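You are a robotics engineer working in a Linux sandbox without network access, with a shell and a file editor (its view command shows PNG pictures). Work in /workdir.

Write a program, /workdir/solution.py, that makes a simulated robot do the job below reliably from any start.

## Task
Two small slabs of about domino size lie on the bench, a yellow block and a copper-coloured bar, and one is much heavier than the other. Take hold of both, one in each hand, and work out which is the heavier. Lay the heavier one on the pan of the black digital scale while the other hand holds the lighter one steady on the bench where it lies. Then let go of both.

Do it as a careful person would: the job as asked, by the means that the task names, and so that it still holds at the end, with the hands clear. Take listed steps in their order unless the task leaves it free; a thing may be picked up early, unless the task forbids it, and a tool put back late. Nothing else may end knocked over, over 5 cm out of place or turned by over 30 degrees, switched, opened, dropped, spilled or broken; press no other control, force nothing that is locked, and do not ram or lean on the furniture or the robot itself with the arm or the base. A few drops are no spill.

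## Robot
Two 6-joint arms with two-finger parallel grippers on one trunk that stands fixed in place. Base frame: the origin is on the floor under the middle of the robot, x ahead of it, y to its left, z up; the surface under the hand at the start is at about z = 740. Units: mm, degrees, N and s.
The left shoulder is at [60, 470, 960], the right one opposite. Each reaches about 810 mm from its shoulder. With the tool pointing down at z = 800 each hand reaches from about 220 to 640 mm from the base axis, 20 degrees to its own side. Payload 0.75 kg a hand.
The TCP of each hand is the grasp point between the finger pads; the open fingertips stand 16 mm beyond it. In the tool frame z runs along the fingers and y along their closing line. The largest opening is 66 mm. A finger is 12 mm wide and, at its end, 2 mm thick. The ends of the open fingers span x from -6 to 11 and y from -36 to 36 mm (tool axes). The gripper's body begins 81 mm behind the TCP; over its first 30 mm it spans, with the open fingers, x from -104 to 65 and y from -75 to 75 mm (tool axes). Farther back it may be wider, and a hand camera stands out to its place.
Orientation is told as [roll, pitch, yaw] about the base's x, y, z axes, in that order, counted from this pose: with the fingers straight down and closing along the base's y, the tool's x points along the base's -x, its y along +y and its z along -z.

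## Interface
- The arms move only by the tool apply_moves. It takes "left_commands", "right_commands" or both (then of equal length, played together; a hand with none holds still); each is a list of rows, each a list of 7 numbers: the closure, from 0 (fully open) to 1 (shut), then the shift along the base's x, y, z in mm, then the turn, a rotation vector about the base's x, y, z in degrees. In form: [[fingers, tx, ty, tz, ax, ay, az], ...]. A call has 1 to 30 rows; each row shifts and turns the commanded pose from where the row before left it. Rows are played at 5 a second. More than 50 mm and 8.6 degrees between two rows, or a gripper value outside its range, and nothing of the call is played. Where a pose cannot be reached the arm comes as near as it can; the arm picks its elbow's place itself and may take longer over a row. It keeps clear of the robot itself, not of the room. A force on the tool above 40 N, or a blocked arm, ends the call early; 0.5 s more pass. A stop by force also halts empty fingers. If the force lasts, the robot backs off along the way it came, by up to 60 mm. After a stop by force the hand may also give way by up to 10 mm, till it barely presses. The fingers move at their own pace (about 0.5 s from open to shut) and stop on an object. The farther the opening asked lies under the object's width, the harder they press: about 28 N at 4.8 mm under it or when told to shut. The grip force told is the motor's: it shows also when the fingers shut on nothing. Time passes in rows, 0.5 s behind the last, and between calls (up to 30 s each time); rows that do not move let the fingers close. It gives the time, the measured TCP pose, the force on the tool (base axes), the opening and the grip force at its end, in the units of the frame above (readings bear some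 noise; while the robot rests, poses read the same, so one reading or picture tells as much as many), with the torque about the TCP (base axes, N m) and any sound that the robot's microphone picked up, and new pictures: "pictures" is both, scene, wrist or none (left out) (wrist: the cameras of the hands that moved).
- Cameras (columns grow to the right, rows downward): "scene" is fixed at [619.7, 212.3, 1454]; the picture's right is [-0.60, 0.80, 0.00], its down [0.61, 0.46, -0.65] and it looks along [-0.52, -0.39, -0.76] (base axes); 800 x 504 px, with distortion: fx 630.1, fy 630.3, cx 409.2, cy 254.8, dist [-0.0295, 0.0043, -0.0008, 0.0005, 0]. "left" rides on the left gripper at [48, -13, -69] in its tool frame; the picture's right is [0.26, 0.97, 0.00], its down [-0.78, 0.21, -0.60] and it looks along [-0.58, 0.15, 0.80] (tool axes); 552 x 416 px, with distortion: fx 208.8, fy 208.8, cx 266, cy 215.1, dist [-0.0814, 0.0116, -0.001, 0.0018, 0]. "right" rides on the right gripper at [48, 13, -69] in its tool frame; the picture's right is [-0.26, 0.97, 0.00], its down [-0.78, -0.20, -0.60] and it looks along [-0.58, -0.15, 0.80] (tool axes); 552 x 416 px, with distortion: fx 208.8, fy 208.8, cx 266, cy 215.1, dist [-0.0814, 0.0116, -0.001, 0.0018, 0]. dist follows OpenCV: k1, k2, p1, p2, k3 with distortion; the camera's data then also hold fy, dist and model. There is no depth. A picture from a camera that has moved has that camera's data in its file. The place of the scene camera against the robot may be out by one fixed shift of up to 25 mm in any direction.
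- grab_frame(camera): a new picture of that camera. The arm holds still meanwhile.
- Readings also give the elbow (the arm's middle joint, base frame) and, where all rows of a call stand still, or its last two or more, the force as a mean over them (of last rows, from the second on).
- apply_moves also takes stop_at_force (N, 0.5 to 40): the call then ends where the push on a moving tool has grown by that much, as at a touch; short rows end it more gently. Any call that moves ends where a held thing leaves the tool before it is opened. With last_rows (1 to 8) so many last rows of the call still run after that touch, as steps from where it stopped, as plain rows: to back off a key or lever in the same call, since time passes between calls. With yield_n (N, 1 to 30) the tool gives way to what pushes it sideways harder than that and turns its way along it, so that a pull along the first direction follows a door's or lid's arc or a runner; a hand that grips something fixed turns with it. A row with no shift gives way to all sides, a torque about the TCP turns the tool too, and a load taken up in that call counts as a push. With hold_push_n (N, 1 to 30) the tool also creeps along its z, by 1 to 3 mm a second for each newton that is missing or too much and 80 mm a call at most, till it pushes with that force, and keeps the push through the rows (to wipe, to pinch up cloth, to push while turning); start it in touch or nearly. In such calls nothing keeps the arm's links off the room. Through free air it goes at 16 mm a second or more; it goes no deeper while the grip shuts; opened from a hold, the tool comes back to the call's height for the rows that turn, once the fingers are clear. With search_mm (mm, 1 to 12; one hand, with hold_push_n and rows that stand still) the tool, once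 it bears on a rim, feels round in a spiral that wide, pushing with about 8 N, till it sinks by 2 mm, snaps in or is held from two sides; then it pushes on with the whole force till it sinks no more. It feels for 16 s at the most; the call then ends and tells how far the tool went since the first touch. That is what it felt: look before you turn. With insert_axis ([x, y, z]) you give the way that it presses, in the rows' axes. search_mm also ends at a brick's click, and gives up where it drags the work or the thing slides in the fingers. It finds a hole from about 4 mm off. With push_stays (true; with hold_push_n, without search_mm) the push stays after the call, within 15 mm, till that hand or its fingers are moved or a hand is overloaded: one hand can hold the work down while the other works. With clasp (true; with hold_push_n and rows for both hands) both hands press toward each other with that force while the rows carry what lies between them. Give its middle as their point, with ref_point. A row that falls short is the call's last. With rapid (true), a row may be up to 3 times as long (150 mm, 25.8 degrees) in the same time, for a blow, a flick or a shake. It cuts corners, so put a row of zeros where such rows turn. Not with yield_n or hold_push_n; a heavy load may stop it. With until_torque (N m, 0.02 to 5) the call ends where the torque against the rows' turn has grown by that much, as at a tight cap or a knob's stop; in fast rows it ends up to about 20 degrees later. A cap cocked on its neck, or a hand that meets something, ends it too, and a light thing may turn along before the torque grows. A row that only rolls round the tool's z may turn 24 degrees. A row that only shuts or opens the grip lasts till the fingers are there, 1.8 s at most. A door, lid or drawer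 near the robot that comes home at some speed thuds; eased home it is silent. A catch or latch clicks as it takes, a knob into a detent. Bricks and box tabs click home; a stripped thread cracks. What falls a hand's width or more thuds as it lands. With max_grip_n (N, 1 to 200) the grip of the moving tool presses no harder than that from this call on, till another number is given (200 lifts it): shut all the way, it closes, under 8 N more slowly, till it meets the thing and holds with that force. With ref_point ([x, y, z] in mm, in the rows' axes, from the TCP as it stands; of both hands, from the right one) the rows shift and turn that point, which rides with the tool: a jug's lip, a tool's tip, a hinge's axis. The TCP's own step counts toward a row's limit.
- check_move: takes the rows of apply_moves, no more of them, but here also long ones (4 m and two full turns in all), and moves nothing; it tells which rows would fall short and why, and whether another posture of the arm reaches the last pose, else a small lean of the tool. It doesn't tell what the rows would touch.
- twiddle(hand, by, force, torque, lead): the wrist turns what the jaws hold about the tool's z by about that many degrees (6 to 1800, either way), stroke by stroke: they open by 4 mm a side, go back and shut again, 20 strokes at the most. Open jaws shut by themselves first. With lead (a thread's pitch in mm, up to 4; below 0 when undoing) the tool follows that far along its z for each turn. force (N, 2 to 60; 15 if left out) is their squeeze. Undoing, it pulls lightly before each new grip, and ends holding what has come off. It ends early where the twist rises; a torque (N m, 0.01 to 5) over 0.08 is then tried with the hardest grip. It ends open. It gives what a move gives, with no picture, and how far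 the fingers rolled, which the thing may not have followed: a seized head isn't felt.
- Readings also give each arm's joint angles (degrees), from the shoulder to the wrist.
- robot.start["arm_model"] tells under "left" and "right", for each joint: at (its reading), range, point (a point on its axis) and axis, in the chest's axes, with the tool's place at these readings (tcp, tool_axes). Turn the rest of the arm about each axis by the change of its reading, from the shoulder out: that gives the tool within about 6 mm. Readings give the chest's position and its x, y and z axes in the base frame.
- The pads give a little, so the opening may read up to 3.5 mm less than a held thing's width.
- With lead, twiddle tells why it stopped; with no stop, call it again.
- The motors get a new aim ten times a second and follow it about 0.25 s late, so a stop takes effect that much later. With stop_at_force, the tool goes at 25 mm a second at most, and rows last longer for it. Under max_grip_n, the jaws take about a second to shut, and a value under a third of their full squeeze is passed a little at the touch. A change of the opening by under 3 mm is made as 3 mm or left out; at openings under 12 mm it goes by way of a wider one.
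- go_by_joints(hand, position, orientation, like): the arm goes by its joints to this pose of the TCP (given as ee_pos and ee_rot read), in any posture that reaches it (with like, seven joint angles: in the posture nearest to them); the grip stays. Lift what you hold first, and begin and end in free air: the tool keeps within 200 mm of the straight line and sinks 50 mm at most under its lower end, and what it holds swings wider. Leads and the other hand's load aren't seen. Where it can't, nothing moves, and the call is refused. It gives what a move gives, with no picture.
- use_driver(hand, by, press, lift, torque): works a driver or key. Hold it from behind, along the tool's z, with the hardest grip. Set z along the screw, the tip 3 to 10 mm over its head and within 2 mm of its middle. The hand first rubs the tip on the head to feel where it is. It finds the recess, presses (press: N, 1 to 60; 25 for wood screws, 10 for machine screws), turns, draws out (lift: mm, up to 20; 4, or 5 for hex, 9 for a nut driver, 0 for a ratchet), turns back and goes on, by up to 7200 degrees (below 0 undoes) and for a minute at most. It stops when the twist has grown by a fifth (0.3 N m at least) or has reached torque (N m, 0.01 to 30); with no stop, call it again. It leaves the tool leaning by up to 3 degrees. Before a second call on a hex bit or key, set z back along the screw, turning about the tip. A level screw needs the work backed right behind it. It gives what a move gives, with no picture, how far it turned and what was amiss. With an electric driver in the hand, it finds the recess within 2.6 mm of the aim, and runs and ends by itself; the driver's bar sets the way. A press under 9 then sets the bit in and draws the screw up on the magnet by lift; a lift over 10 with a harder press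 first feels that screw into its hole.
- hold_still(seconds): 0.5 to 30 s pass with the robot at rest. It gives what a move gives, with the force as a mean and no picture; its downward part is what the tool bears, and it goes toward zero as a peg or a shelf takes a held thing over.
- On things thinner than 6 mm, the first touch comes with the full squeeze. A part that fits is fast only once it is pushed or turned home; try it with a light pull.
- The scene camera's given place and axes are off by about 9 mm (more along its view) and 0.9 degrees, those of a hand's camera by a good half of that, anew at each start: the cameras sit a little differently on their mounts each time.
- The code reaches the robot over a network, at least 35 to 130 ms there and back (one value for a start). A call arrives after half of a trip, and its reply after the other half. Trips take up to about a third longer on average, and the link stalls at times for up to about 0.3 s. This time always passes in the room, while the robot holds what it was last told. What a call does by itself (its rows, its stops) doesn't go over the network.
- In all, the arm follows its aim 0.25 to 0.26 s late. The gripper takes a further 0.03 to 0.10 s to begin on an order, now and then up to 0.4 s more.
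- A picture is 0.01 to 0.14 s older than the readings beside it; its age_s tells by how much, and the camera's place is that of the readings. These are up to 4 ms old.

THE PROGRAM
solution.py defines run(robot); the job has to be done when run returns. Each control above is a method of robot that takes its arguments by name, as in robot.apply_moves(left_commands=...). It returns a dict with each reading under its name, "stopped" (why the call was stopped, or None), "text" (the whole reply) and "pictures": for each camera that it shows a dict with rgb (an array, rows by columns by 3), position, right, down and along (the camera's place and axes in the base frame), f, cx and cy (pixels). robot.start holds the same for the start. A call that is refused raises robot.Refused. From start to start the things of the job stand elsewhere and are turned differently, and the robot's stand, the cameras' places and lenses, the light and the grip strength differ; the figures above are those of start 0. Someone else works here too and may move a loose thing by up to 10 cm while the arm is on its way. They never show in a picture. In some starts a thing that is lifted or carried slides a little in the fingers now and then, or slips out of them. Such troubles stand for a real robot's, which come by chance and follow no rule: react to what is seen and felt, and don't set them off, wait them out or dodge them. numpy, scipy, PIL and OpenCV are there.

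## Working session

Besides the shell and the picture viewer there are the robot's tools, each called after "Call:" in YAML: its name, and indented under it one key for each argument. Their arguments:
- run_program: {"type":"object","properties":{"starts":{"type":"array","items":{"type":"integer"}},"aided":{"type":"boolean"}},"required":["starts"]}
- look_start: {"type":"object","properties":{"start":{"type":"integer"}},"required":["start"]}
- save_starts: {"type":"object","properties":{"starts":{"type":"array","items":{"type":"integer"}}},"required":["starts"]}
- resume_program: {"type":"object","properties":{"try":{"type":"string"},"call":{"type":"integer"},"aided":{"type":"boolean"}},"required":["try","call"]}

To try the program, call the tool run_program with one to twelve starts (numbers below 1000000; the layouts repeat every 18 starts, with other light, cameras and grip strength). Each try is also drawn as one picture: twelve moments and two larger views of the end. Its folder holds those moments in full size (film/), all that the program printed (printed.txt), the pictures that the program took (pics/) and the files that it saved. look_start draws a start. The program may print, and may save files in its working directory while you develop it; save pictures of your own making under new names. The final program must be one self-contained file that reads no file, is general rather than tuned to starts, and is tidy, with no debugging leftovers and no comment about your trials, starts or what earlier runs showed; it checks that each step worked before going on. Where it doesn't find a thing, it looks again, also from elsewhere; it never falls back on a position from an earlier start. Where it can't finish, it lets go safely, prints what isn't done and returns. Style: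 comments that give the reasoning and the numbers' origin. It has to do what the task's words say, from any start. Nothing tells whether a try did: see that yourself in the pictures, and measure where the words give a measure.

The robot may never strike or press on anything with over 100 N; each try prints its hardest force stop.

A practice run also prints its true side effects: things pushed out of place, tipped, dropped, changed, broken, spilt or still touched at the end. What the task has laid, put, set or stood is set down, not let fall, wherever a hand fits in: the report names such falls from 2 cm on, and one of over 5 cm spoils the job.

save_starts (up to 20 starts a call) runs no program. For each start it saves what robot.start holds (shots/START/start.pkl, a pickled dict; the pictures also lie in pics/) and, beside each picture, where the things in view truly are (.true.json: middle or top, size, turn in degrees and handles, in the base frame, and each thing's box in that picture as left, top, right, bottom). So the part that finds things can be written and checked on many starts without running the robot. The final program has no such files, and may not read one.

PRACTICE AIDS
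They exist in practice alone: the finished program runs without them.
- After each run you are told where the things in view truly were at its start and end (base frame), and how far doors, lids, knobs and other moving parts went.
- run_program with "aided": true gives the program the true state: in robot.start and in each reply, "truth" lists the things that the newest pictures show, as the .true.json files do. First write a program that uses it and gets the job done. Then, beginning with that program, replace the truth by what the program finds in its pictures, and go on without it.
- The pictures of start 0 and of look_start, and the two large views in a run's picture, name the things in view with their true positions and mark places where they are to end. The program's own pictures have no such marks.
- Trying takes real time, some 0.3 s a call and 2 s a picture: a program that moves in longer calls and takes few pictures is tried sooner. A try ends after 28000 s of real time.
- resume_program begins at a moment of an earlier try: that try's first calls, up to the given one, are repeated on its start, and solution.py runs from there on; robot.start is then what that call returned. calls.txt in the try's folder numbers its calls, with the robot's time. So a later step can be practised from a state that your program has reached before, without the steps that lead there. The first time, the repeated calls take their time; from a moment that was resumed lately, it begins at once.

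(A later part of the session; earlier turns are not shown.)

```bash
cd /workdir && ls && wc -l src/*.py && cat build.sh && cat tr.sh && cat src/a_vision.py
```

```text
an2.py
build.sh
data.py
exp
fing.py
fing2.py
fing3.py
geo.py
mont.py
pics
runs
shots
show.py
solution.py
src
start0
summ.py
t_plan.py
t_vis.py
t_vis2.py
t_vis3.py
t_vis4.py
tilt.py
tr.sh
truth.py
view
vis.pkl
  373 src/a_vision.py
  209 src/b_hand.py
  426 src/c_job.py
   45 src/z_trace.py
 1053 total
#!/bin/sh
cd /workdir
cat src/a_vision.py src/b_hand.py src/c_job.py > solution.py
[ "$1" = final ] || cat src/z_trace.py >> solution.py
python -c "import ast;ast.parse(open('solution.py').read())"
#!/bin/sh
# tr.sh run pattern before after
sed 's/^ *//; s/, 0.0, 0.0, 0.0\]/]/; s/, /,/g; s/d\[0.0,0.0,/dz[/; s/rot\[[^]]*\] //' runs/$1/trace.txt | grep -m${5:-1} -B$3 -A$4 -E "$2" | cut -c1-140
"""Heft two small slabs and lay the heavier on the scale while the lighter is held.

Units are mm, degrees, N and s, in the robot's base frame. A "place" is [x, y, yaw].
"""

import itertools

import cv2
import numpy as np
from scipy.ndimage import map_coordinates
from scipy.spatial.transform import Rotation

# ---------------------------------------------------------------- the things

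BENCH_Z = 740.0                  # from the robot's description; each hand feels for it as well
ZONE = ((190, 620), (-500, 500))  # x and y of the bench that the hands can reach
CLOSE_BY = 45.0                  # a thing is seen within this of its last place, or has moved

BLOCK_SIZE = (39.0, 24.0, 14.5)  # length, width, height
BAR_SIZE = (50.0, 14.0, 8.0)

# The scale is placed by its display, the one part that stands out against the dark bench.
# In its frame the origin is the display's middle and x runs from there across the pan.
SCALE_HEIGHT = 18.0
DISPLAY_SIZE = (26.0, 60.0, 0.0)
PAN_MIDDLE, PAN_HALF = np.array([104.0, 0.0]), np.array([70.0, 73.0])
BODY_MIDDLE, BODY_HALF = np.array([86.0, 0.0]), np.array([110.0, 85.0])
TARE_BUTTON = np.array([0.0, -55.0])

# ----------------------------------------------------------------- the robot

FULL_GAP = 66.0
# A fingertip is a wedge. Its corners in the tool frame, with y counted outward from the pad,
# at the very end and 30 mm farther up, as its outline in the hand cameras shows them.
FINGER_END = np.array([[-2.2, 0, 16], [7.7, 0, 16], [7.7, 1.7, 16], [-2.2, 1.7, 16]])
FINGER_UP = np.array([[-13.2, 3.1, -14], [13.4, 0, -14], [13.4, 15.7, -14], [-10.2, 15.7, -14]])
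TIP = np.array([2.75, 0.0, 16.0])  # midway between the two finger ends
CAMERA = np.array([48.0, 0.0, -69.0])  # on the tool, but for 13 mm to one side

# Read off the arm model: the shoulder is 470 mm to the side, upper arm and forearm are
# nearly of one length, and the wrist's middle lies 200 mm behind the TCP.
SHOULDER = np.array([60.0, 470.0, 960.0])
LINK = 303.0
# Balls [x, y, z, radius] in the tool frame that wrap the hand as the robot's description
# spans it: fingers, their rail, the bracket ahead, the camera behind, and last the wrist.
HAND_BALLS = np.array([[0, 0, -5, 30], [0, -25, -50, 32], [0, 25, -50, 32],
                       [0, -48, -96, 32], [0, 48, -96, 32], [-70, 0, -105, 40],
                       [48, 0, -80, 28], [0, 0, -140, 45], [0, 0, -200, 45]], float)
STAND_X, STAND_Z = 170.0, 835.0  # front edge and top of the plate that the arms stand on


class Setback(Exception):
    """A step went wrong, but may be tried again."""


class Failed(Exception):
    """The job cannot be finished."""


def wrap(angle, period=360.0):
    return (angle + period / 2) % period - period / 2


def turned(points, yaw):
    """Points [..., 2] turned about z; yaw broadcasts against their leading axes."""
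    points = np.asarray(points, float)
    c, s = np.cos(np.radians(yaw)), np.sin(np.radians(yaw))
    x, y = points[..., 0], points[..., 1]
    return np.stack([c * x - s * y, s * x + c * y], -1)


def to_base(place, points):
    return place[:2] + turned(points, place[2])


def to_local(place, points):
    return turned(np.asarray(points) - place[:2], -place[2])


def at_height(points, z):
    return np.concatenate([points, np.broadcast_to(z, points.shape[:-1])[..., None]], -1)


def ramp(value, low, high):
    return np.clip((value - low) / (high - low), 0, 1)


def grid(*axes):
    return np.array(list(itertools.product(*axes)), float)


# -------------------------------------------------------------------- seeing


class View:
    """A picture with its camera's geometry."""

    def __init__(self, picture, shift=0.0):
        self.picture = picture
        self.eye = np.asarray(picture["position"], float) + shift
        self.axes = np.array([picture[key] for key in ("right", "down", "along")], float)
        self.raw = cv2.GaussianBlur(np.asarray(picture["rgb"], np.float32), (0, 0), 0.7)
        self.hidden = np.zeros(self.raw.shape[:2], np.uint8)
        # Most of any picture is grey (bench, robot, floor), which tells the colour cast.
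        middling = self.raw[(self.raw.min(2) > 25) & (self.raw.max(2) < 220)]
        cast = np.median(middling / middling[:, 1:2], 0) if len(middling) else np.ones(3)
        self.red, self.green, self.blue = np.moveaxis(self.raw / cast, 2, 0)

    def pixels(self, points):
        """Columns and rows at which points appear, by OpenCV's lens model."""
        seen = (points - self.eye) @ self.axes.T
        depth = np.maximum(seen[..., 2], 1.0)
        x, y = seen[..., 0] / depth, seen[..., 1] / depth
        k1, k2, p1, p2, k3 = self.picture.get("dist", np.zeros(5))
        r2 = np.minimum(x * x + y * y, 5.0)  # the picture's corners are at 4
        gain = 1 + r2 * (k1 + r2 * (k2 + r2 * k3))
        xy = np.clip(x * y, -5, 5)
        u = x * gain + 2 * p1 * xy + p2 * (r2 + 2 * np.minimum(x * x, 5))
        v = y * gain + 2 * p2 * xy + p1 * (r2 + 2 * np.minimum(y * y, 5))
        f = self.picture["f"]
        return np.stack([self.picture["cx"] + f * u,
                         self.picture["cy"] + self.picture.get("fy", f) * v], -1)

    def hide(self, corners):
        """Leave out of account what lies behind the convex body with these corners."""
        outline = cv2.convexHull(np.int32(np.round(self.pixels(corners))))
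        cv2.fillConvexPoly(self.hidden, outline, 1)
        cv2.polylines(self.hidden, [outline], True, 1, 3)

    def masked(self, image):
        return np.where(self.hidden, np.nan, image).astype(np.float32)

    def sample(self, image, points):
        return read_pixels(image, self.pixels(points))

    def pixel_size(self, point):
        return np.linalg.norm(point - self.eye) / self.picture["f"]

    def yellowness(self):
        # Half or more on the block, a quarter on copper and on knots in the wood.
        return (self.green - self.blue) / (self.green + 25)

    def redness(self):
        # About 0.3 on copper, under 0.1 on the bench, over 0.5 on things that are truly red.
        return (self.red - self.green) / (self.red + 25)

    def yellow(self):
        return ramp(self.yellowness(), 0.16, 0.4) * ramp(self.redness(), 0.5, 0.4)

    def copper(self):
        # Where the bar mirrors a lamp it is white but for a copper-coloured rim.
        tinted = ramp(self.redness(), 0.05, 0.2) * ramp(self.redness(), 0.6, 0.45)
        glare = ramp(self.raw.min(2), 150, 190) * ramp(self.raw[..., 0], 190, 240)
        return np.maximum(tinted, glare) * ramp(self.yellowness(), 0.45, 0.32)

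    def brightness(self):
        return np.log(self.green + 15)

    def lit(self):
        # The display is brighter than the scale's top, and greener even where that shines.
        tint = (2 * self.green - self.red - self.blue) / (2 * self.green + 50)
        return self.brightness() / 0.8 + np.clip(tint, -0.02, 0.1) / 0.12


def read_pixels(image, pixels):
    """The image's values at [..., (column, row)]; NaN outside it."""
    return map_coordinates(image, [pixels[..., 1], pixels[..., 0]], order=1, cval=np.nan)


def climb(score, start, steps, rounds):
    """Maximise score(candidates) on ever finer grids round start."""
    offsets = grid(*[range(-2, 3)] * len(start))
    offsets = offsets[np.argsort(np.abs(offsets).sum(1), kind="stable")]
    best = np.asarray(start, float)
    for k in range(rounds):
        candidates = best + offsets * np.asarray(steps) * 0.55 ** k
        scores = score(candidates)
        best = candidates[np.argmax(scores)]
    return best, scores.max()


def edge_steps(view, image, size, floor, places):
    """How much the image falls across the outline of a box: [place, side, point along it]."""
    length, width, height = size
    normals = np.array([[1, 0], [0, 1], [-1, 0], [0, -1]], float)
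    along = np.linspace(-0.8, 0.8, 9)[None, :, None]  # short of the rounded corners
    rim = (normals[:, None] + along * turned(normals, 90)[:, None]) * [length / 2, width / 2]
    yaws = places[:, 2, None, None]
    rim = places[:, None, None, :2] + turned(rim, yaws)
    normals = turned(normals[:, None], yaws)
    # A side that faces the camera shows down to its foot, the others end at the top edge.
    faces = ((view.eye[:2] - rim) * normals).sum(-1) > 0
    z = np.where(faces, floor, floor + height)
    pixel = view.pixel_size(np.r_[places[0, :2], floor])
    steps = []
    for reach in (max(1.0, 1.2 * pixel), max(2.5, 2.2 * pixel)):
        inside = view.sample(image, at_height(rim - reach * normals, z))
        outside = view.sample(image, at_height(rim + reach * normals, z))
        steps.append(np.clip(inside - outside, -1, 1))
    return np.mean(steps, 0)


def outline_score(view, image, size, floor, places):
    """1 for a sharp outline all round. Hidden stretches count a little against it."""
    steps = edge_steps(view, image, size, floor, places)
    weights = np.sqrt(np.tile([size[1], size[0]], 2))[None, :, None]
    seen = ~np.isnan(steps)
    return (np.nan_to_num(steps) * weights).sum((1, 2)) / (np.where(seen, 1, 0.4) * weights).sum((1, 2))


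def find_boxes(view, image, size, floor, near=None, radius=0.0, count=5):
    """The likeliest places of a box that is high in the image: [(place, score), ...]."""
    cell, margin = 2.0, 40.0
    spans = ZONE if near is None else [(c - radius, c + radius) for c in near[:2]]
    xs, ys = (np.arange(low - margin, high + margin, cell) for low, high in spans)
    plane = np.stack(np.meshgrid(xs, ys, indexing="ij"), -1)
    top_view = view.sample(image, at_height(plane, floor + 0.7 * size[2]))
    unseen = np.isnan(top_view)
    if unseen.all():
        return []
    top_view[unseen] = np.median(top_view[~unseen])

    # First a rough match, inside against a 7 mm border, on the view from above.
    span = np.arange(-margin, margin + 1, cell)
    patch = np.stack(np.meshgrid(span, span, indexing="ij"), -1)
    yaws = np.arange(0, 180, 15)
    matches = []
    for yaw in yaws:
        beyond = (np.abs(turned(patch, -yaw)) - np.array(size[:2]) / 2).max(-1)
        inside, border = beyond < 0, (beyond > 1) & (beyond < 8)
        matches.append(cv2.filter2D(top_view, -1, inside / inside.sum() - border / border.sum()))
    match = np.max(matches, 0)
    match[unseen] = 0
    if near is not None:
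        match[np.linalg.norm(plane - near[:2], axis=-1) > radius] = 0
    for axis, (low, high) in enumerate(ZONE):
        match[(plane[..., axis] < low) | (plane[..., axis] > high)] = 0

    def score(places):
        return outline_score(view, image, size, floor, places)

    found = []
    for _ in range(count):
        peak = np.unravel_index(np.argmax(match), match.shape)
        if match[peak] < 0.12:
            break
        match[np.linalg.norm(plane - plane[peak], axis=-1) < 30] = 0
        # Then the true outline. Seen from the side, the rough match can mistake the yaw.
        starts = np.r_[plane[peak], 0] + grid(range(-6, 7, 3), range(-6, 7, 3), yaws)
        found.append(climb(score, starts[np.argmax(score(starts))], (2.0, 2.0, 5.0), 6))
    return sorted(found, key=lambda item: -item[1])


def border(size, distance, count=48):
    """Points round a rectangle, this far outside it."""
    rays = turned([1.0, 0.0], np.linspace(0, 360, count, endpoint=False))
    return rays / np.abs(rays).max(1, keepdims=True) * (np.array(size[:2]) / 2 + distance)


def mean_seen(values):
    seen = ~np.isnan(values)
    return values[seen].mean() if seen.any() else 0.0


class Slab:
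    """One of the two slabs, and what is known of it."""

    def __init__(self, name, size, colour):
        self.name, self.size, self.colour = name, size, colour
        self.place, self.floor = None, BENCH_Z
        self.hand = None
        self.tare, self.weights = None, []
        self.spoilt_yaws = []  # of the grips that did not come off

    def find(self, view, near=None, radius=0.0):
        # Glare or a finger can spoil half the outline; that is let pass only at a known place.
        least = 0.35 if near is not None and radius <= CLOSE_BY else 0.55
        image = view.masked(self.colour(view))
        for place, score in find_boxes(view, image, self.size, self.floor, near, radius):
            if score > least and self.is_genuine(view, place):
                return place
        return None

    def is_genuine(self, view, place):
        """A slab has a warm rim, unlike a white label, and lies on grey, unlike a print."""
        def round_it(image, distance):
            points = to_base(place, border(self.size, distance))
            return view.sample(view.masked(image), at_height(points, self.floor + self.size[2]))

        warmth = (view.red - view.blue) / (view.red + 25)
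        rim = mean_seen(np.max([round_it(warmth, inset) for inset in (-3, -1.5, 0)], 0))
        gaudy = ramp(np.hypot(view.redness(), view.yellowness()), 0.3, 0.45)
        return rim > 0.06 and mean_seen(round_it(gaudy, 18)) < 0.1


class Scale:
    """The scale. Its place is that of the display, with the yaw pointing to the pan."""

    name = "scale"
    floor = BENCH_Z + SCALE_HEIGHT

    def __init__(self):
        self.place = None

    def find(self, view, near=None, radius=0.0):
        image = view.masked(view.lit())
        for place, score in find_boxes(view, image, DISPLAY_SIZE, self.floor, near, radius):
            for way in (place, place + [0, 0, 180]):
                if score > 0.6 and self.is_genuine(view, way):
                    return np.r_[way[:2], wrap(way[2])]
        return None

    def is_genuine(self, view, place):
        """The display is pale, with the marked button on one side and plain black elsewhere."""
        def mean_of(image, points):
            points = at_height(to_base(place, points), self.floor)
            return mean_seen(view.sample(view.masked(image), points))

        light = view.brightness()
        blur = 4 / view.pixel_size(np.r_[place[:2], self.floor])  # the mark's strokes: 4 mm
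        detail = np.abs(light - cv2.GaussianBlur(light, (0, 0), blur))
        patch = grid(range(-10, 11, 2), range(-10, 11, 2))
        start_of_pan = grid(range(30, 51, 4), range(-60, 61, 4))
        face = border(DISPLAY_SIZE, -4)
        return (mean_of(detail, TARE_BUTTON + patch) > 0.06
                and mean_of(detail, -TARE_BUTTON + patch) < 0.04
                and mean_of(detail, start_of_pan) < 0.06
                and mean_of(view.yellowness(), face) < 0.12 and mean_of(view.redness(), face) < 0.05)

    def beyond(self, points, middle=BODY_MIDDLE, half=BODY_HALF):
        """How far points lie outside its body (or its pan); below 0 when inside."""
        return (np.abs(to_local(self.place, points) - middle) - half).max(-1)

    def floor_under(self, point):
        return self.floor if self.beyond(point[:2]) < 0 else BENCH_Z


def finger_corners(gap, side, length=1.0):
    """One finger's wedge in the tool frame: four corners at its end, four farther up."""
    corners = np.vstack([FINGER_END, FINGER_END + (FINGER_UP - FINGER_END) * length])
    return (corners + [0, gap / 2, 0]) * [1, side, 1]


def mount_error(shots):
    """How far a hand's camera sits from its stated place, in the tool frame.

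    The error can be as large as a slab is wide. The fingers are in every picture, dark on a
    lighter ground, so the shift is the one that lays their known outline on the seen one.
    Each shot is (view, TCP, orientation, gap).
    """
    outlines = []
    for (view, tcp, rotation, gap), side in itertools.product(shots, (-1, 1)):
        corners = finger_corners(gap, side)
        middle = view.pixels(tcp + rotation @ corners.mean(0))
        for first, last, count in ((4, 0, 10), (0, 1, 3), (2, 6, 14)):  # edges of the silhouette
            shares = (np.arange(count)[:, None] + 0.5) / count
            points = corners[first] + (corners[last] - corners[first]) * shares
            ends = view.pixels(tcp + corners[[first, last]] @ rotation.T)
            normal = turned(ends[1] - ends[0], 90) / np.linalg.norm(ends[1] - ends[0])
            normal *= np.sign(normal @ (ends.mean(0) - middle))
            outlines.append((view, view.brightness(), tcp + points @ rotation.T, rotation, normal))

    def fit(shifts, reach):
        total = 0
        for view, light, points, rotation, normal in outlines:
            pixels = view.pixels(points - (shifts @ rotation.T)[:, None])
            step = read_pixels(light, pixels + reach * normal) - read_pixels(light, pixels - reach * normal)
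            total = total + np.tanh(np.nan_to_num(step) / 0.5).sum(1)
        return total

    shifts = grid(*[np.arange(-18, 19, 1.5)] * 3)
    rough = shifts[np.argmax(fit(shifts, 4) + fit(shifts, 2))]
    return climb(lambda shifts: fit(shifts, 1.5), rough, (1.0, 1.0, 1.0), 4)[0]
```

```bash
cd /workdir && cat src/b_hand.py
```

```text
# -------------------------------------------------------------------- moving
#
# A "pose" is [x, y, z, yaw, pitch] of the fingertips. At pitch 0 the fingers point down;
# above 0 they point partly along the yaw, so both tips stay at one height.


def orientation(poses):
    """The tool's axes, as columns, for poses [..., 5]."""
    angles = (poses[..., 3:] * [1, -1]).reshape(-1, 2)
    turn = Rotation.from_euler("ZY", angles, degrees=True).as_matrix()
    return (turn * [-1, 1, -1]).reshape(poses.shape[:-1] + (3, 3))


def excess(value, fine, limit):
    """0 while the value is on the easy side of `fine`, rising to 1 at the limit and on."""
    return np.maximum((value - fine) / (limit - fine), 0) ** 2


def between(start, goals, count=6):
    """Poses along the straight ways from start to the goals: [..., count, 5]."""
    shares = np.linspace(0, 1, count + 1)[1:, None]
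    return start[..., None, :] + (goals - start)[..., None, :] * shares


class Hand:
    """One arm. Its joints are soft and stick, so the tool rests up to a centimetre from its
    command; every move is therefore asked for as the way still to go from the read pose."""

    def __init__(self, robot, readings, side):
        self.robot, self.readings, self.side = robot, readings, side
        self.sign = 1 if side == "left" else -1
        self.shoulder = SHOULDER * [1, self.sign, 1]
        self.closure = 1 - min(self.gap / FULL_GAP, 1)
        self.mount_error = np.zeros(3)
        self.drag = []      # the pushes read while sinking freely in this posture
        self.stroke = None  # (command, slack in it) that lifts the hand for hefting
        self.low = None     # the height at which it took hold

    # Readings

    def read(self, name):
        return np.asarray(self.readings[f"{self.side}_{name}"], float)

    @property
    def rotation(self):
        return Rotation.from_euler("xyz", self.read("ee_rot"), degrees=True).as_matrix() * [-1, 1, -1]

    @property
    def pose(self):
        rotation = self.rotation
        ahead = -rotation[:, 0]
        yaw = np.degrees(np.arctan2(ahead[1], ahead[0]))
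        return self.pose_at(self.read("ee_pos") + rotation @ TIP, yaw, np.degrees(np.arcsin(ahead[2])))

    @property
    def height(self):
        return self.pose[2]

    @property
    def gap(self):
        return float(self.read("finger_gap"))

    @property
    def push(self):
        """The upward force read on the tool, friction included."""
        return self.read("contact_force")[2]

    @property
    def friction(self):
        """What the push reads when the hand sinks through free air: 4 to 8 N, by posture."""
        return np.median(self.drag[-5:]) if self.drag else 8.0

    def holds(self):
        return self.closure == 1 and self.gap > 4  # the bar's thinnest side reads 4.5 at least

    def shot(self, picture):
        rotation = self.rotation
        return View(picture, rotation @ self.mount_error), self.read("ee_pos"), rotation, self.gap

    def photograph(self):
        self.readings.update(self.robot.grab_frame(camera=self.side))
        return self.shot(self.readings["pictures"][self.side])

    def look(self):
        view, tcp, rotation, gap = self.photograph()
        for side in (-1, 1):
            view.hide(tcp + finger_corners(gap, side, 1.6) @ rotation.T)
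        return view

    # Geometry

    def bearing(self, points):
        away = points[..., :2] - self.shoulder[:2]
        return np.degrees(np.arctan2(away[..., 1], away[..., 0]))

    def pose_at(self, tip, yaw, pitch):
        """The yaw is counted from the arm's bearing, so no move turns the wrist past its stop."""
        tip = np.asarray(tip, float)
        bearing = self.bearing(tip)
        return np.r_[tip, bearing + wrap(yaw - bearing), pitch]

    def limb(self, poses):
        """The balls of the hand [..., ball, 3], the wrist and the elbow, at these poses."""
        balls = poses[..., None, :3] + (HAND_BALLS[:, :3] - TIP) @ np.swapaxes(orientation(poses), -1, -2)
        wrist = balls[..., -1, :]
        span = wrist - self.shoulder
        length = np.linalg.norm(span, axis=-1, keepdims=True)
        up = [0, 0, 1] - span * span[..., 2:] / length ** 2
        up /= np.linalg.norm(up, axis=-1, keepdims=True)
        elbow = self.shoulder + span / 2 + up * np.sqrt(np.maximum(LINK ** 2 - length ** 2 / 4, 0))
        return balls, wrist, elbow

    def awkwardness(self, poses, others):
        """0 for an easy pose, over 100 for one past a limit. `others`: the other hand's balls."""
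        balls, wrist, elbow = self.limb(poses)
        radii = HAND_BALLS[:, 3]
        forearm = (wrist - elbow) / np.linalg.norm(wrist - elbow, axis=-1, keepdims=True)
        bend = np.degrees(np.arccos(np.clip((forearm * orientation(poses)[..., 2]).sum(-1), -1, 1)))
        room = np.linalg.norm(balls[..., None, :] - others, axis=-1) - radii - radii[:, None]
        stand = np.maximum(balls[..., 0] - STAND_X, balls[..., 2] - STAND_Z) - radii
        strains = np.array([
            excess(np.linalg.norm(wrist - self.shoulder, axis=-1), 530, 590),  # straight at 606
            excess(bend, 30, 8) + excess(bend, 105, 122),  # a straight wrist spins; stop at 126
            excess(np.abs(poses[..., 3] - self.bearing(wrist)), 110, 165),     # stop at 175
            excess(room.min((-1, -2)), 50, 5),
            excess(stand.min(-1), 25, 0)])
        return strains.sum(0) + 100 * (strains.max(0) > 1)

    # Moves

    def play(self, rows, rest=0):
        """Play rows of [shift, turn] and then so many at rest."""
        rows = [[self.closure, *map(float, row)] for row in [*rows, *[np.zeros(6)] * rest]]
        held = self.holds()
        self.readings.update(self.robot.apply_moves(**{f"{self.side}_commands": rows}))
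        if held and self.closure == 1 and not self.holds():
            raise Setback(f"the {self.side} hand lost what it held")
        if self.readings["stopped"]:
            raise Setback(f"the {self.side} arm was stopped: {self.readings['stopped']}")

    def shift_up(self, by, rest=0):
        self.play([[0, 0, by, 0, 0, 0]], rest)

    def set_gap(self, gap):
        self.closure = float(np.clip(1 - gap / FULL_GAP, 0, 1))
        self.play([], rest=3)

    def go(self, goal, within=6.0, pace=30.0):
        """Go straight to a pose, at `pace` mm a row. Friction only ever leaves a move short,
        so asking for the remainder again and again closes in without overshooting."""
        self.drag = []
        for _ in range(10):
            start = self.pose
            distance, angle = np.linalg.norm((goal - start)[:3]), np.linalg.norm((goal - start)[3:])
            if distance < within and angle < 3:
                return
            way = between(start, goal, int(np.ceil(max(distance / pace, angle / 7))))[:30]
            rotations = np.concatenate([[self.rotation], orientation(way) if angle > 2 else [self.rotation] * len(way)])
            tcps = np.vstack([start[:3], way[:, :3]]) - rotations @ TIP
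            turns = Rotation.from_matrix(rotations[1:] @ np.swapaxes(rotations[:-1], 1, 2)).as_rotvec(degrees=True)
            turns[0] *= min(1, 8.4 / max(np.linalg.norm(turns[0]), 1))  # it also takes out any roll
            self.play(np.hstack([np.diff(tcps, axis=0), turns]))
            if self.push > 20:  # twice the most that friction gives
                raise Setback(f"the {self.side} hand meets something on its way")
        if np.linalg.norm((goal - self.pose)[:3]) > within + 6:
            raise Setback(f"the {self.side} hand does not get to {np.round(goal)}")

    def rise_to(self, height):
        """Straight up, without a turn. Returns the command that it took."""
        total = 0.0
        for _ in range(12):
            step = min(height - self.height, 150)
            if step < 1.5:
                break
            rows = int(np.ceil(step / 25))
            self.play([[0, 0, max(step, 3) / rows, 0, 0, 0]] * rows)
            total += max(step, 3)
        return total

    def sink_to(self, height):
        """Straight down in small steps. Returns (whether it was stopped short, the command).

        Friction reads as a push of several newtons, so a touch is told by the tool standing
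        still for two steps while the push grows beyond what it was in free air.
        """
        heights, total = [self.height], 0.0
        while self.height > height + 0.4 and total < heights[0] - height + 50:
            # With the push below 0 the joints' slack is still being taken up.
            step = 3.0 if self.push < 0 else float(np.clip(self.height - height, 0.8, 1.6))
            self.shift_up(-step)
            total += step
            heights.append(self.height)
            grown = self.push - self.friction
            still = len(heights) > 2 and heights[-3] - heights[-1] < 0.8
            if grown > 11 or (still and grown > 6):
                return True, total
            if heights[-2] - heights[-1] > 0.6 * step and self.push > 3:
                self.drag.append(self.push)
        return False, total

    def ease_off(self, push):
        """Take back the command until the hand reads no more than this push, or lifts."""
        start = self.height
        for _ in range(15):
            if self.push < push or self.height > start + 0.5:
                return
            self.shift_up(2.0)
```

```bash
cd /workdir && sed -n 1,420p src/c_job.py
```

```text
# ------------------------------------------------------------------- the job

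TRIES = 6
PARK = np.array([300.0, 330.0, BENCH_Z + 250])  # on the hand's own side, clear of the work
SPARE_GAP = 20.0     # the hand strays up to 8 mm sideways when it turns from down to up
TIP_CLEARANCE = 2.0  # fingertips that bear on the bench jam when they open or shut
HEFT_HEIGHT = 7.0
CARRY_CLEARANCE = 15.0  # over the pan: the arm may sag 10 mm, and a slab that slips falls little
# (turn from the arm's bearing, pitch) of successive looks; a new slant moves the lamp's glare.
SLANTS = ((0, 15), (-50, 28), (50, 28), (0, 0), (0, 32))


class Job:
    def __init__(self, robot):
        self.robot = robot
        self.readings = dict(robot.start)
        self.hands = [Hand(robot, self.readings, side) for side in ("left", "right")]
        self.block = Slab("yellow block", BLOCK_SIZE, View.yellow)
        self.bar = Slab("copper bar", BAR_SIZE, View.copper)
        self.scale = Scale()
        self.scale_in_scene = None
        # Metal is the likelier to be heavy, so its hand gets ready for the pan; hefting decides.
        self.heavier, self.lighter = self.bar, self.block
        self.compared = False
        self.to_do = ["find the things", "take hold of both slabs", "tell which is heavier",
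                      "lay the heavier on the scale", "let go of the lighter"]

    def carry_out(self):
        for stage in (self.find_things, self.take_both, self.compare, self.lay_heavier, self.release_lighter):
            stage()
            self.to_do.pop(0)

    def persist(self, step, slab):
        """Do a step with the slab in hand; after a setback, take the slab afresh and try again."""
        for _ in range(TRIES):
            try:
                if not slab.hand.holds():
                    self.take(slab)
                return step(slab)
            except Setback as setback:
                print(f"{slab.name}: {setback}")
                if slab.hand.closure == 1:  # it was in the hand, and will be found below it
                    slab.place = slab.hand.pose[[0, 1, 3]]
                    slab.floor = self.scale.floor_under(slab.place)
                self.let_go(slab.hand)
        raise Failed(f"no success with the {slab.name} in {TRIES} tries")

    # Choosing poses

    def other(self, hand):
        return self.hands[hand is self.hands[0]]

    def cost_of_way(self, hand, start, goals, other_pose=None):
        """How awkward it is to go from start to each goal and to be there."""
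        other = self.other(hand)
        others = other.limb(other.pose if other_pose is None else other_pose)[0]
        awkward = hand.awkwardness(between(start, goals), others)
        cost = awkward[..., -1] + 0.3 * awkward.max(-1) + np.abs(goals - start)[..., 3] / 900
        # The cameras give no depth, so tall things are kept clear of by staying over the part
        # of the bench that the job itself takes up: no farther ahead than the scale's far edge.
        far_edge = ZONE[0][1] - 120 if self.scale.place is None else self.pan_spots([0, 0])[0] + 90
        ahead = (hand.limb(goals)[0][..., 0] + HAND_BALLS[:, 3]).max(-1)
        return cost + np.minimum(excess(ahead, far_edge - 30, far_edge + 40), 20)

    def lookout(self, hand, target, height, slant):
        """A pose this high over the target that has it in the clear part of the picture."""
        bearing = hand.bearing(target)
        angles = grid(bearing + np.arange(-100, 101, 25), range(0, 41, 4))
        poses = np.hstack([np.zeros((len(angles), 3)), angles])
        rotations = orientation(poses)
        sight = rotations @ [-0.1, 0, 1]  # midway between the picture's top and the fingertips
        to_tip = rotations @ (TIP - CAMERA)
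        poses[:, :3] = target - sight * (to_tip[:, 2:] - height) / sight[:, 2:] + to_tip
        wanted = np.array(SLANTS[slant % len(SLANTS)]) + [bearing, 0]
        cost = self.cost_of_way(hand, hand.pose, poses) + (((angles - wanted) / [60, 20]) ** 2).sum(1)
        return poses[np.argmin(cost)] if cost.min() < 100 else None

    def pan_spots(self, offsets):
        return to_base(self.scale.place, PAN_MIDDLE + np.asarray(offsets))

    def plan_laying(self, hand, pitch, start=None, other_pose=None):
        """The best pose over the pan for a hand that holds at this pitch, and its cost."""
        # 28 mm off the middle, the bar's end is still 17 mm inside the pan.
        bearing = hand.bearing(self.pan_spots([0, 0]))
        options = grid((-28, 0, 28), (-28, 0, 28), bearing + np.arange(-120, 121, 15))
        poses = np.column_stack([at_height(self.pan_spots(options[:, :2]), self.scale.floor + CARRY_CLEARANCE),
                                 options[:, 2], np.full(len(options), pitch)])
        cost = self.cost_of_way(hand, poses if start is None else start, poses, other_pose)
        cost += 0.2 * ((options[:, :2] / 28) ** 2).sum(1)
        return poses[np.argmin(cost)], cost.min()

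    def plan_grip(self, slab):
        """Choose the pose to take a slab in, and the size that it then has between the fingers."""
        hand, carrier = slab.hand, self.heavier.hand
        options = []
        for quarter, pitch in itertools.product(range(4), range(0, 36, 5)):
            pose = hand.pose_at(np.r_[slab.place[:2], slab.floor], slab.place[2] + 90 * quarter, pitch)
            width = slab.size[1 - quarter % 2]
            cost = self.cost_of_way(hand, pose + [0, 0, 100, 0, 0], pose) + (pitch / 35) ** 2
            cost += 1.5 * (quarter % 2) + abs(pose[3] - hand.pose[3]) / 900  # by its ends it is less safe
            cost += 2 * sum(abs(wrap(pose[3] - yaw, 180)) < 30 for yaw in slab.spoilt_yaws)
            # The pitch cannot change once the slab is held, so it has to suit the pan as well.
            if hand is carrier:
                cost += self.plan_laying(hand, pitch)[1]
            elif carrier.holds():
                cost += self.plan_laying(carrier, carrier.pose[4], other_pose=pose)[1]
            if slab.floor == BENCH_Z:
                # At the height of the scale's edge a finger is 10 mm thick and 20 wide.
                reach = min(width + SPARE_GAP, FULL_GAP) / 2 + 10
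                fingers = to_base(pose[[0, 1, 3]], grid((-10, 10), (-reach, reach)))
                cost += min(excess(self.scale.beyond(fingers).min(), 4, -4), 6)
            options.append((cost, pose, width))
        cost, pose, width = min(options, key=lambda option: option[0])
        if cost > 100:
            raise Failed(f"the {hand.side} hand has no way to take the {slab.name} for the job")
        return pose, width

    # Finding

    def scene(self):
        self.readings.update(self.robot.grab_frame(camera="scene"))
        return View(self.readings["pictures"]["scene"])

    def park(self, hand):
        hand.rise_to(PARK[2] - 50)
        hand.go(np.r_[PARK * [1, hand.sign, 1], 0, 0], within=15)

    def guesses(self, thing, hand):
        """Where to look: its last place, where the scene camera has it, then all over the bench."""
        last = thing.place
        if last is not None:
            yield last
        seen = thing.find(self.scene())
        for place in (seen, seen, last):
            if place is not None:
                yield place
        spots = grid((260, 360, 460), hand.sign * np.array([350, 200, 50, -100]))
        centre = next(place for place in (seen, last, [330, hand.sign * 50]) if place is not None)
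        yield from [*spots[np.argsort(np.linalg.norm(spots - centre[:2], axis=1))]] * 2

    def search(self, thing, hand):
        """Find a thing with a hand's camera, from high enough to see 15 cm round the guess."""
        hand.rise_to(thing.floor + 120)
        for slant, guess in enumerate(self.guesses(thing, hand)):
            pose = self.lookout(hand, np.r_[guess[:2], thing.floor], 160, slant)
            if pose is None:
                continue
            hand.go(pose, within=15)
            place = thing.find(hand.look(), guess, 170)
            if place is not None:
                thing.place = place
                return True
        return False

    def measure_scale(self, hand):
        """Place the scale as this hand sees it. The hand is tilted by some unknown degrees,
        which tell less the nearer the fingertips are, so the last look is from close by."""
        if not self.search(self.scale, hand):
            raise Failed("the scale was not found")
        for slant in range(len(SLANTS)):
            pose = self.lookout(hand, np.r_[self.scale.place[:2], self.scale.floor], 90, slant)
            if pose is not None:
                hand.go(pose, within=12)
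                place = self.scale.find(hand.look(), self.scale.place, CLOSE_BY)
                if place is not None:
                    self.scale.place = place
                    break
        hand.rise_to(self.scale.floor + 120)

    def follow_scale(self):
        """If the scene camera sees that the scale was moved, move its known place likewise."""
        then = self.scale_in_scene
        now = None if then is None else self.scale.find(self.scene(), then, 120)
        if now is None or np.linalg.norm(now[:2] - then[:2]) < 15 or abs(wrap(now[2] - then[2])) > 45:
            return False
        self.scale.place = self.scale.place + now - then
        self.scale_in_scene = now
        return True

    def find_things(self):
        first_shots = [hand.shot(self.robot.start["pictures"][hand.side]) for hand in self.hands]
        for hand, first_shot in zip(self.hands, first_shots):
            self.park(hand)
            hand.set_gap(FULL_GAP)
            hand.mount_error = mount_error([first_shot, hand.photograph()])

        view = self.scene()
        self.scale.place = self.scale.find(view)
        for slab in (self.block, self.bar):
            slab.place = slab.find(view)
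            for hand in self.hands:
                if slab.place is None:
                    self.search(slab, hand)
                    self.park(hand)
            if slab.place is None:
                raise Failed(f"the {slab.name} was not found")
        for hand, slab in zip(self.hands, sorted((self.block, self.bar), key=lambda slab: -slab.place[1])):
            slab.hand = hand

    # Taking hold and letting go

    def follow(self, slab):
        place = slab.find(slab.hand.look(), slab.place, CLOSE_BY)
        if place is None:
            raise Setback("it is no longer seen where it lay")
        slab.place = place

    def check_between_fingers(self, slab):
        self.follow(slab)
        along, across = to_local(slab.hand.pose[[0, 1, 3]], slab.place[:2])
        if abs(along) > 12 or abs(across) > SPARE_GAP / 2:
            raise Setback("it does not lie between the fingers")

    def straddle(self, slab, pose, width):
        """Bring the open fingers down on both sides of the slab until they feel the surface."""
        hand = slab.hand
        # Each look is nearer and so truer; it also shows if someone has moved the slab.
        for height, within in ((100, 10), (55, 6), (30, 4)):
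            pose[2] = slab.floor + height
            hand.go(pose, within)
            self.follow(slab)
            pose[:2] = slab.place[:2]
            pose[3] += wrap(slab.place[2] - pose[3], 90)
        hand.set_gap(width + SPARE_GAP)
        hand.go(pose, within=2.5)
        slab.spoilt_yaws.append(pose[3])  # until the grip has come off
        pose[2] = slab.floor + 15
        hand.go(pose, within=3, pace=8)
        # A pitched hand feels the surface up to 10 mm early: by a fingertip's corner and its tilt.
        if not hand.sink_to(BENCH_Z - 10)[0] or hand.height > slab.floor + 12:
            raise Setback(f"the fingers did not meet the surface beside it (z = {hand.height:.0f})")
        slab.floor = self.scale.floor if hand.height > BENCH_Z + 12 else BENCH_Z

    def take(self, slab):
        hand = slab.hand
        if slab is self.heavier:
            self.measure_scale(hand)
        if not self.search(slab, hand):
            raise Failed(f"the {slab.name} was not found")
        if slab is self.heavier:
            self.scale_in_scene = self.scale.find(self.scene(), self.scale.place, 100)
        slab.floor = self.scale.floor_under(slab.place)
        pose, width = self.plan_grip(slab)
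        self.straddle(slab, pose, width)

        # Lifting off and coming back shows how long a command a heft needs in this posture.
        hand.low = hand.height + TIP_CLEARANCE
        hand.rise_to(hand.low + HEFT_HEIGHT + 1)
        top = hand.height
        command = hand.sink_to(hand.low)[1]
        hand.stroke = command, command - (top - hand.height)
        self.check_between_fingers(slab)
        if not self.compared:
            slab.tare = np.mean([self.heft(hand) for _ in range(3)])
            self.check_between_fingers(slab)

        hand.set_gap(0)
        if not hand.holds() or hand.gap > width + 5:
            raise Setback(f"the fingers shut to {hand.gap:.0f} mm")
        slab.spoilt_yaws.pop()

    def take_both(self):
        for slab in (self.heavier, self.lighter):
            self.persist(lambda slab: None, slab)

    def let_go(self, hand):
        """Set down whatever the hand holds, open it and draw it up."""
        try:
            if hand.holds():
                hand.sink_to(BENCH_Z - 10)
            self.release(hand)
        except Setback as setback:
            print(setback)
        hand.rise_to(hand.height + 100 if hand.height < BENCH_Z + 60 else BENCH_Z + 120)
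        hand.set_gap(FULL_GAP)

    def release(self, hand):
        """Stop pressing, open just enough, and rise clear of the slab."""
        if hand.height < self.scale.floor + CARRY_CLEARANCE:
            hand.ease_off(0.5)
        if hand.closure == 1:
            hand.set_gap(hand.gap + SPARE_GAP)
        hand.rise_to(hand.height + 30)

    # Weighing

    def heft(self, hand):
        """Lift the hand a little and return the upward force that it reads there.

        Friction adds some 10 N to the reading, twenty times a slab's weight, but adds the same
        each time the same lift is made. So the same lift with the empty hand serves as tare.
        """
        command, slack = hand.stroke
        hand.shift_up(command, rest=16)
        force = hand.read("mean force")[2]
        hand.shift_up(-slack)
        hand.sink_to(hand.low)
        if hand.height > hand.low + 2.5:
            raise Setback("it has slid down in the fingers")
        return force

    def weigh(self, slab):
        slab.weights.append(slab.tare - self.heft(slab.hand))

    def heft_both(self):
        """By how many times its own doubt the slab taken for the heavier outweighs the other."""
        slabs = (self.heavier, self.lighter)
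        for slab in slabs:
            slab.weights = []
        for lifts in range(1, 6):
            for slab in slabs:
                self.persist(self.weigh, slab)
            # A lift's reading scatters by about 0.15 N; each of the two tares is a mean of three.
            doubt = 0.15 * np.sqrt(2 / lifts + 2 / 3)
            lead = (np.median(slabs[0].weights) - np.median(slabs[1].weights)) / doubt
            if lifts > 1 and abs(lead) > 2:
                break
        print("hefted:", ", ".join(f"{slab.name} {np.median(slab.weights):.2f} N" for slab in slabs))
        return lead

    def compare(self):
        lead = self.heft_both()
        if lead < 1:  # no clear answer, or a surprising one: make sure with fresh grips and tares
            for hand in self.hands:
                self.let_go(hand)
            self.take_both()
            lead = (lead + self.heft_both()) / np.sqrt(2)
        self.compared = True
        if lead < -2:
            self.heavier, self.lighter = self.lighter, self.heavier
            self.let_go(self.heavier.hand)  # to take it afresh, in a way that suits the pan
        elif lead < 1:
            print("hefting does not tell the two apart; the metal is taken to be the heavier")

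    # Laying

    def steady(self, slab):
        """Hold the slab lightly down on the bench."""
        if not slab.hand.sink_to(slab.floor - 10)[0]:
            raise Setback("the bench is not felt under it")
        slab.hand.ease_off(slab.hand.friction + 4)

    def carry(self, hand, goal):
        """Go level in short legs, so that a sag is put right before it grows."""
        start = hand.pose
        legs = np.ceil(max(np.linalg.norm((goal - start)[:2]) / 45, abs(goal[3] - start[3]) / 30, 1))
        for pose in between(start, goal, int(legs)):
            hand.go(np.r_[pose[:2], goal[2], pose[3:]], within=10, pace=15)
            hand.rise_to(goal[2] - 3)

    def lay(self, slab):
        hand = slab.hand
        height = hand.low + self.scale.floor - slab.floor + CARRY_CLEARANCE
        self.follow_scale()
        hand.rise_to(height)
        for _ in range(3):
            start = hand.pose
            goal, cost = self.plan_laying(hand, start[4], start)
            if cost > 100:
                raise Setback("the pan cannot be reached with this grip")
            goal[2] = height
            if self.scale.beyond(start[:2]) > 0:
                # Come in over the scale's side, well away from the button on its front.
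                spot, side = to_local(self.scale.place, goal[:2]), to_local(self.scale.place, start[:2])[1]
                gate = to_base(self.scale.place, [spot[0], np.clip(side, -BODY_HALF[1] - 25, BODY_HALF[1] + 25)])
                self.carry(hand, np.r_[gate, goal[2:]])
            self.carry(hand, goal)
            hand.go(goal, within=5)
            if not self.follow_scale():
                break
        if not self.lighter.hand.holds():
            raise Setback(f"the {self.lighter.name} is not held")
        touched, _ = hand.sink_to(self.scale.floor - 7)
        if not touched:
            raise Setback("the pan is not felt under it")
        slab.place, slab.floor = hand.pose[[0, 1, 3]], self.scale.floor
        self.release(hand)
        self.check_on_pan(slab)

    def check_on_pan(self, slab):
        """Look afresh at both the slab and the scale."""
        hand = slab.hand
        hand.set_gap(FULL_GAP)
        place = slab.find(hand.look(), slab.place, CLOSE_BY)
        if place is not None:
            slab.place = place
        elif not self.search(slab, hand):
            raise Failed(f"the {slab.name} is not seen after laying it")
        self.measure_scale(hand)
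        corners = to_base(slab.place, grid((-0.5, 0.5), (-0.5, 0.5)) * slab.size[:2])
        if self.scale.beyond(corners, PAN_MIDDLE, PAN_HALF).max() > 5:
            raise Setback("it does not lie wholly on the pan")

    def lay_heavier(self):
        self.persist(self.steady, self.lighter)
        self.persist(self.lay, self.heavier)
        self.park(self.heavier.hand)

    def release_lighter(self):
        slab, hand = self.lighter, self.lighter.hand
        self.release(hand)
        hand.set_gap(FULL_GAP)
        if hand.holds() or slab.find(hand.look(), slab.place, CLOSE_BY) is None and not self.search(slab, hand):
            raise Failed(f"the {slab.name} is not seen on the bench")
        self.park(hand)

    def withdraw(self):
        """After a failure: leave nothing in the hands, and the hands clear."""
        for hand in self.hands:
            try:
                self.let_go(hand)
                self.park(hand)
            except (Setback, self.robot.Refused) as trouble:
                print(f"the {hand.side} hand could not withdraw: {trouble}")


def run(robot):
    job = Job(robot)
```

```bash
cd /workdir && sed -n '421,900p' src/c_job.py
```

```text
    try:
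        job.carry_out()
        print(f"done: the {job.heavier.name} lies on the scale")
    except (Failed, Setback, robot.Refused) as trouble:
        print(f"{trouble}\nnot done: {'; '.join(job.to_do)}")
        job.withdraw()
```

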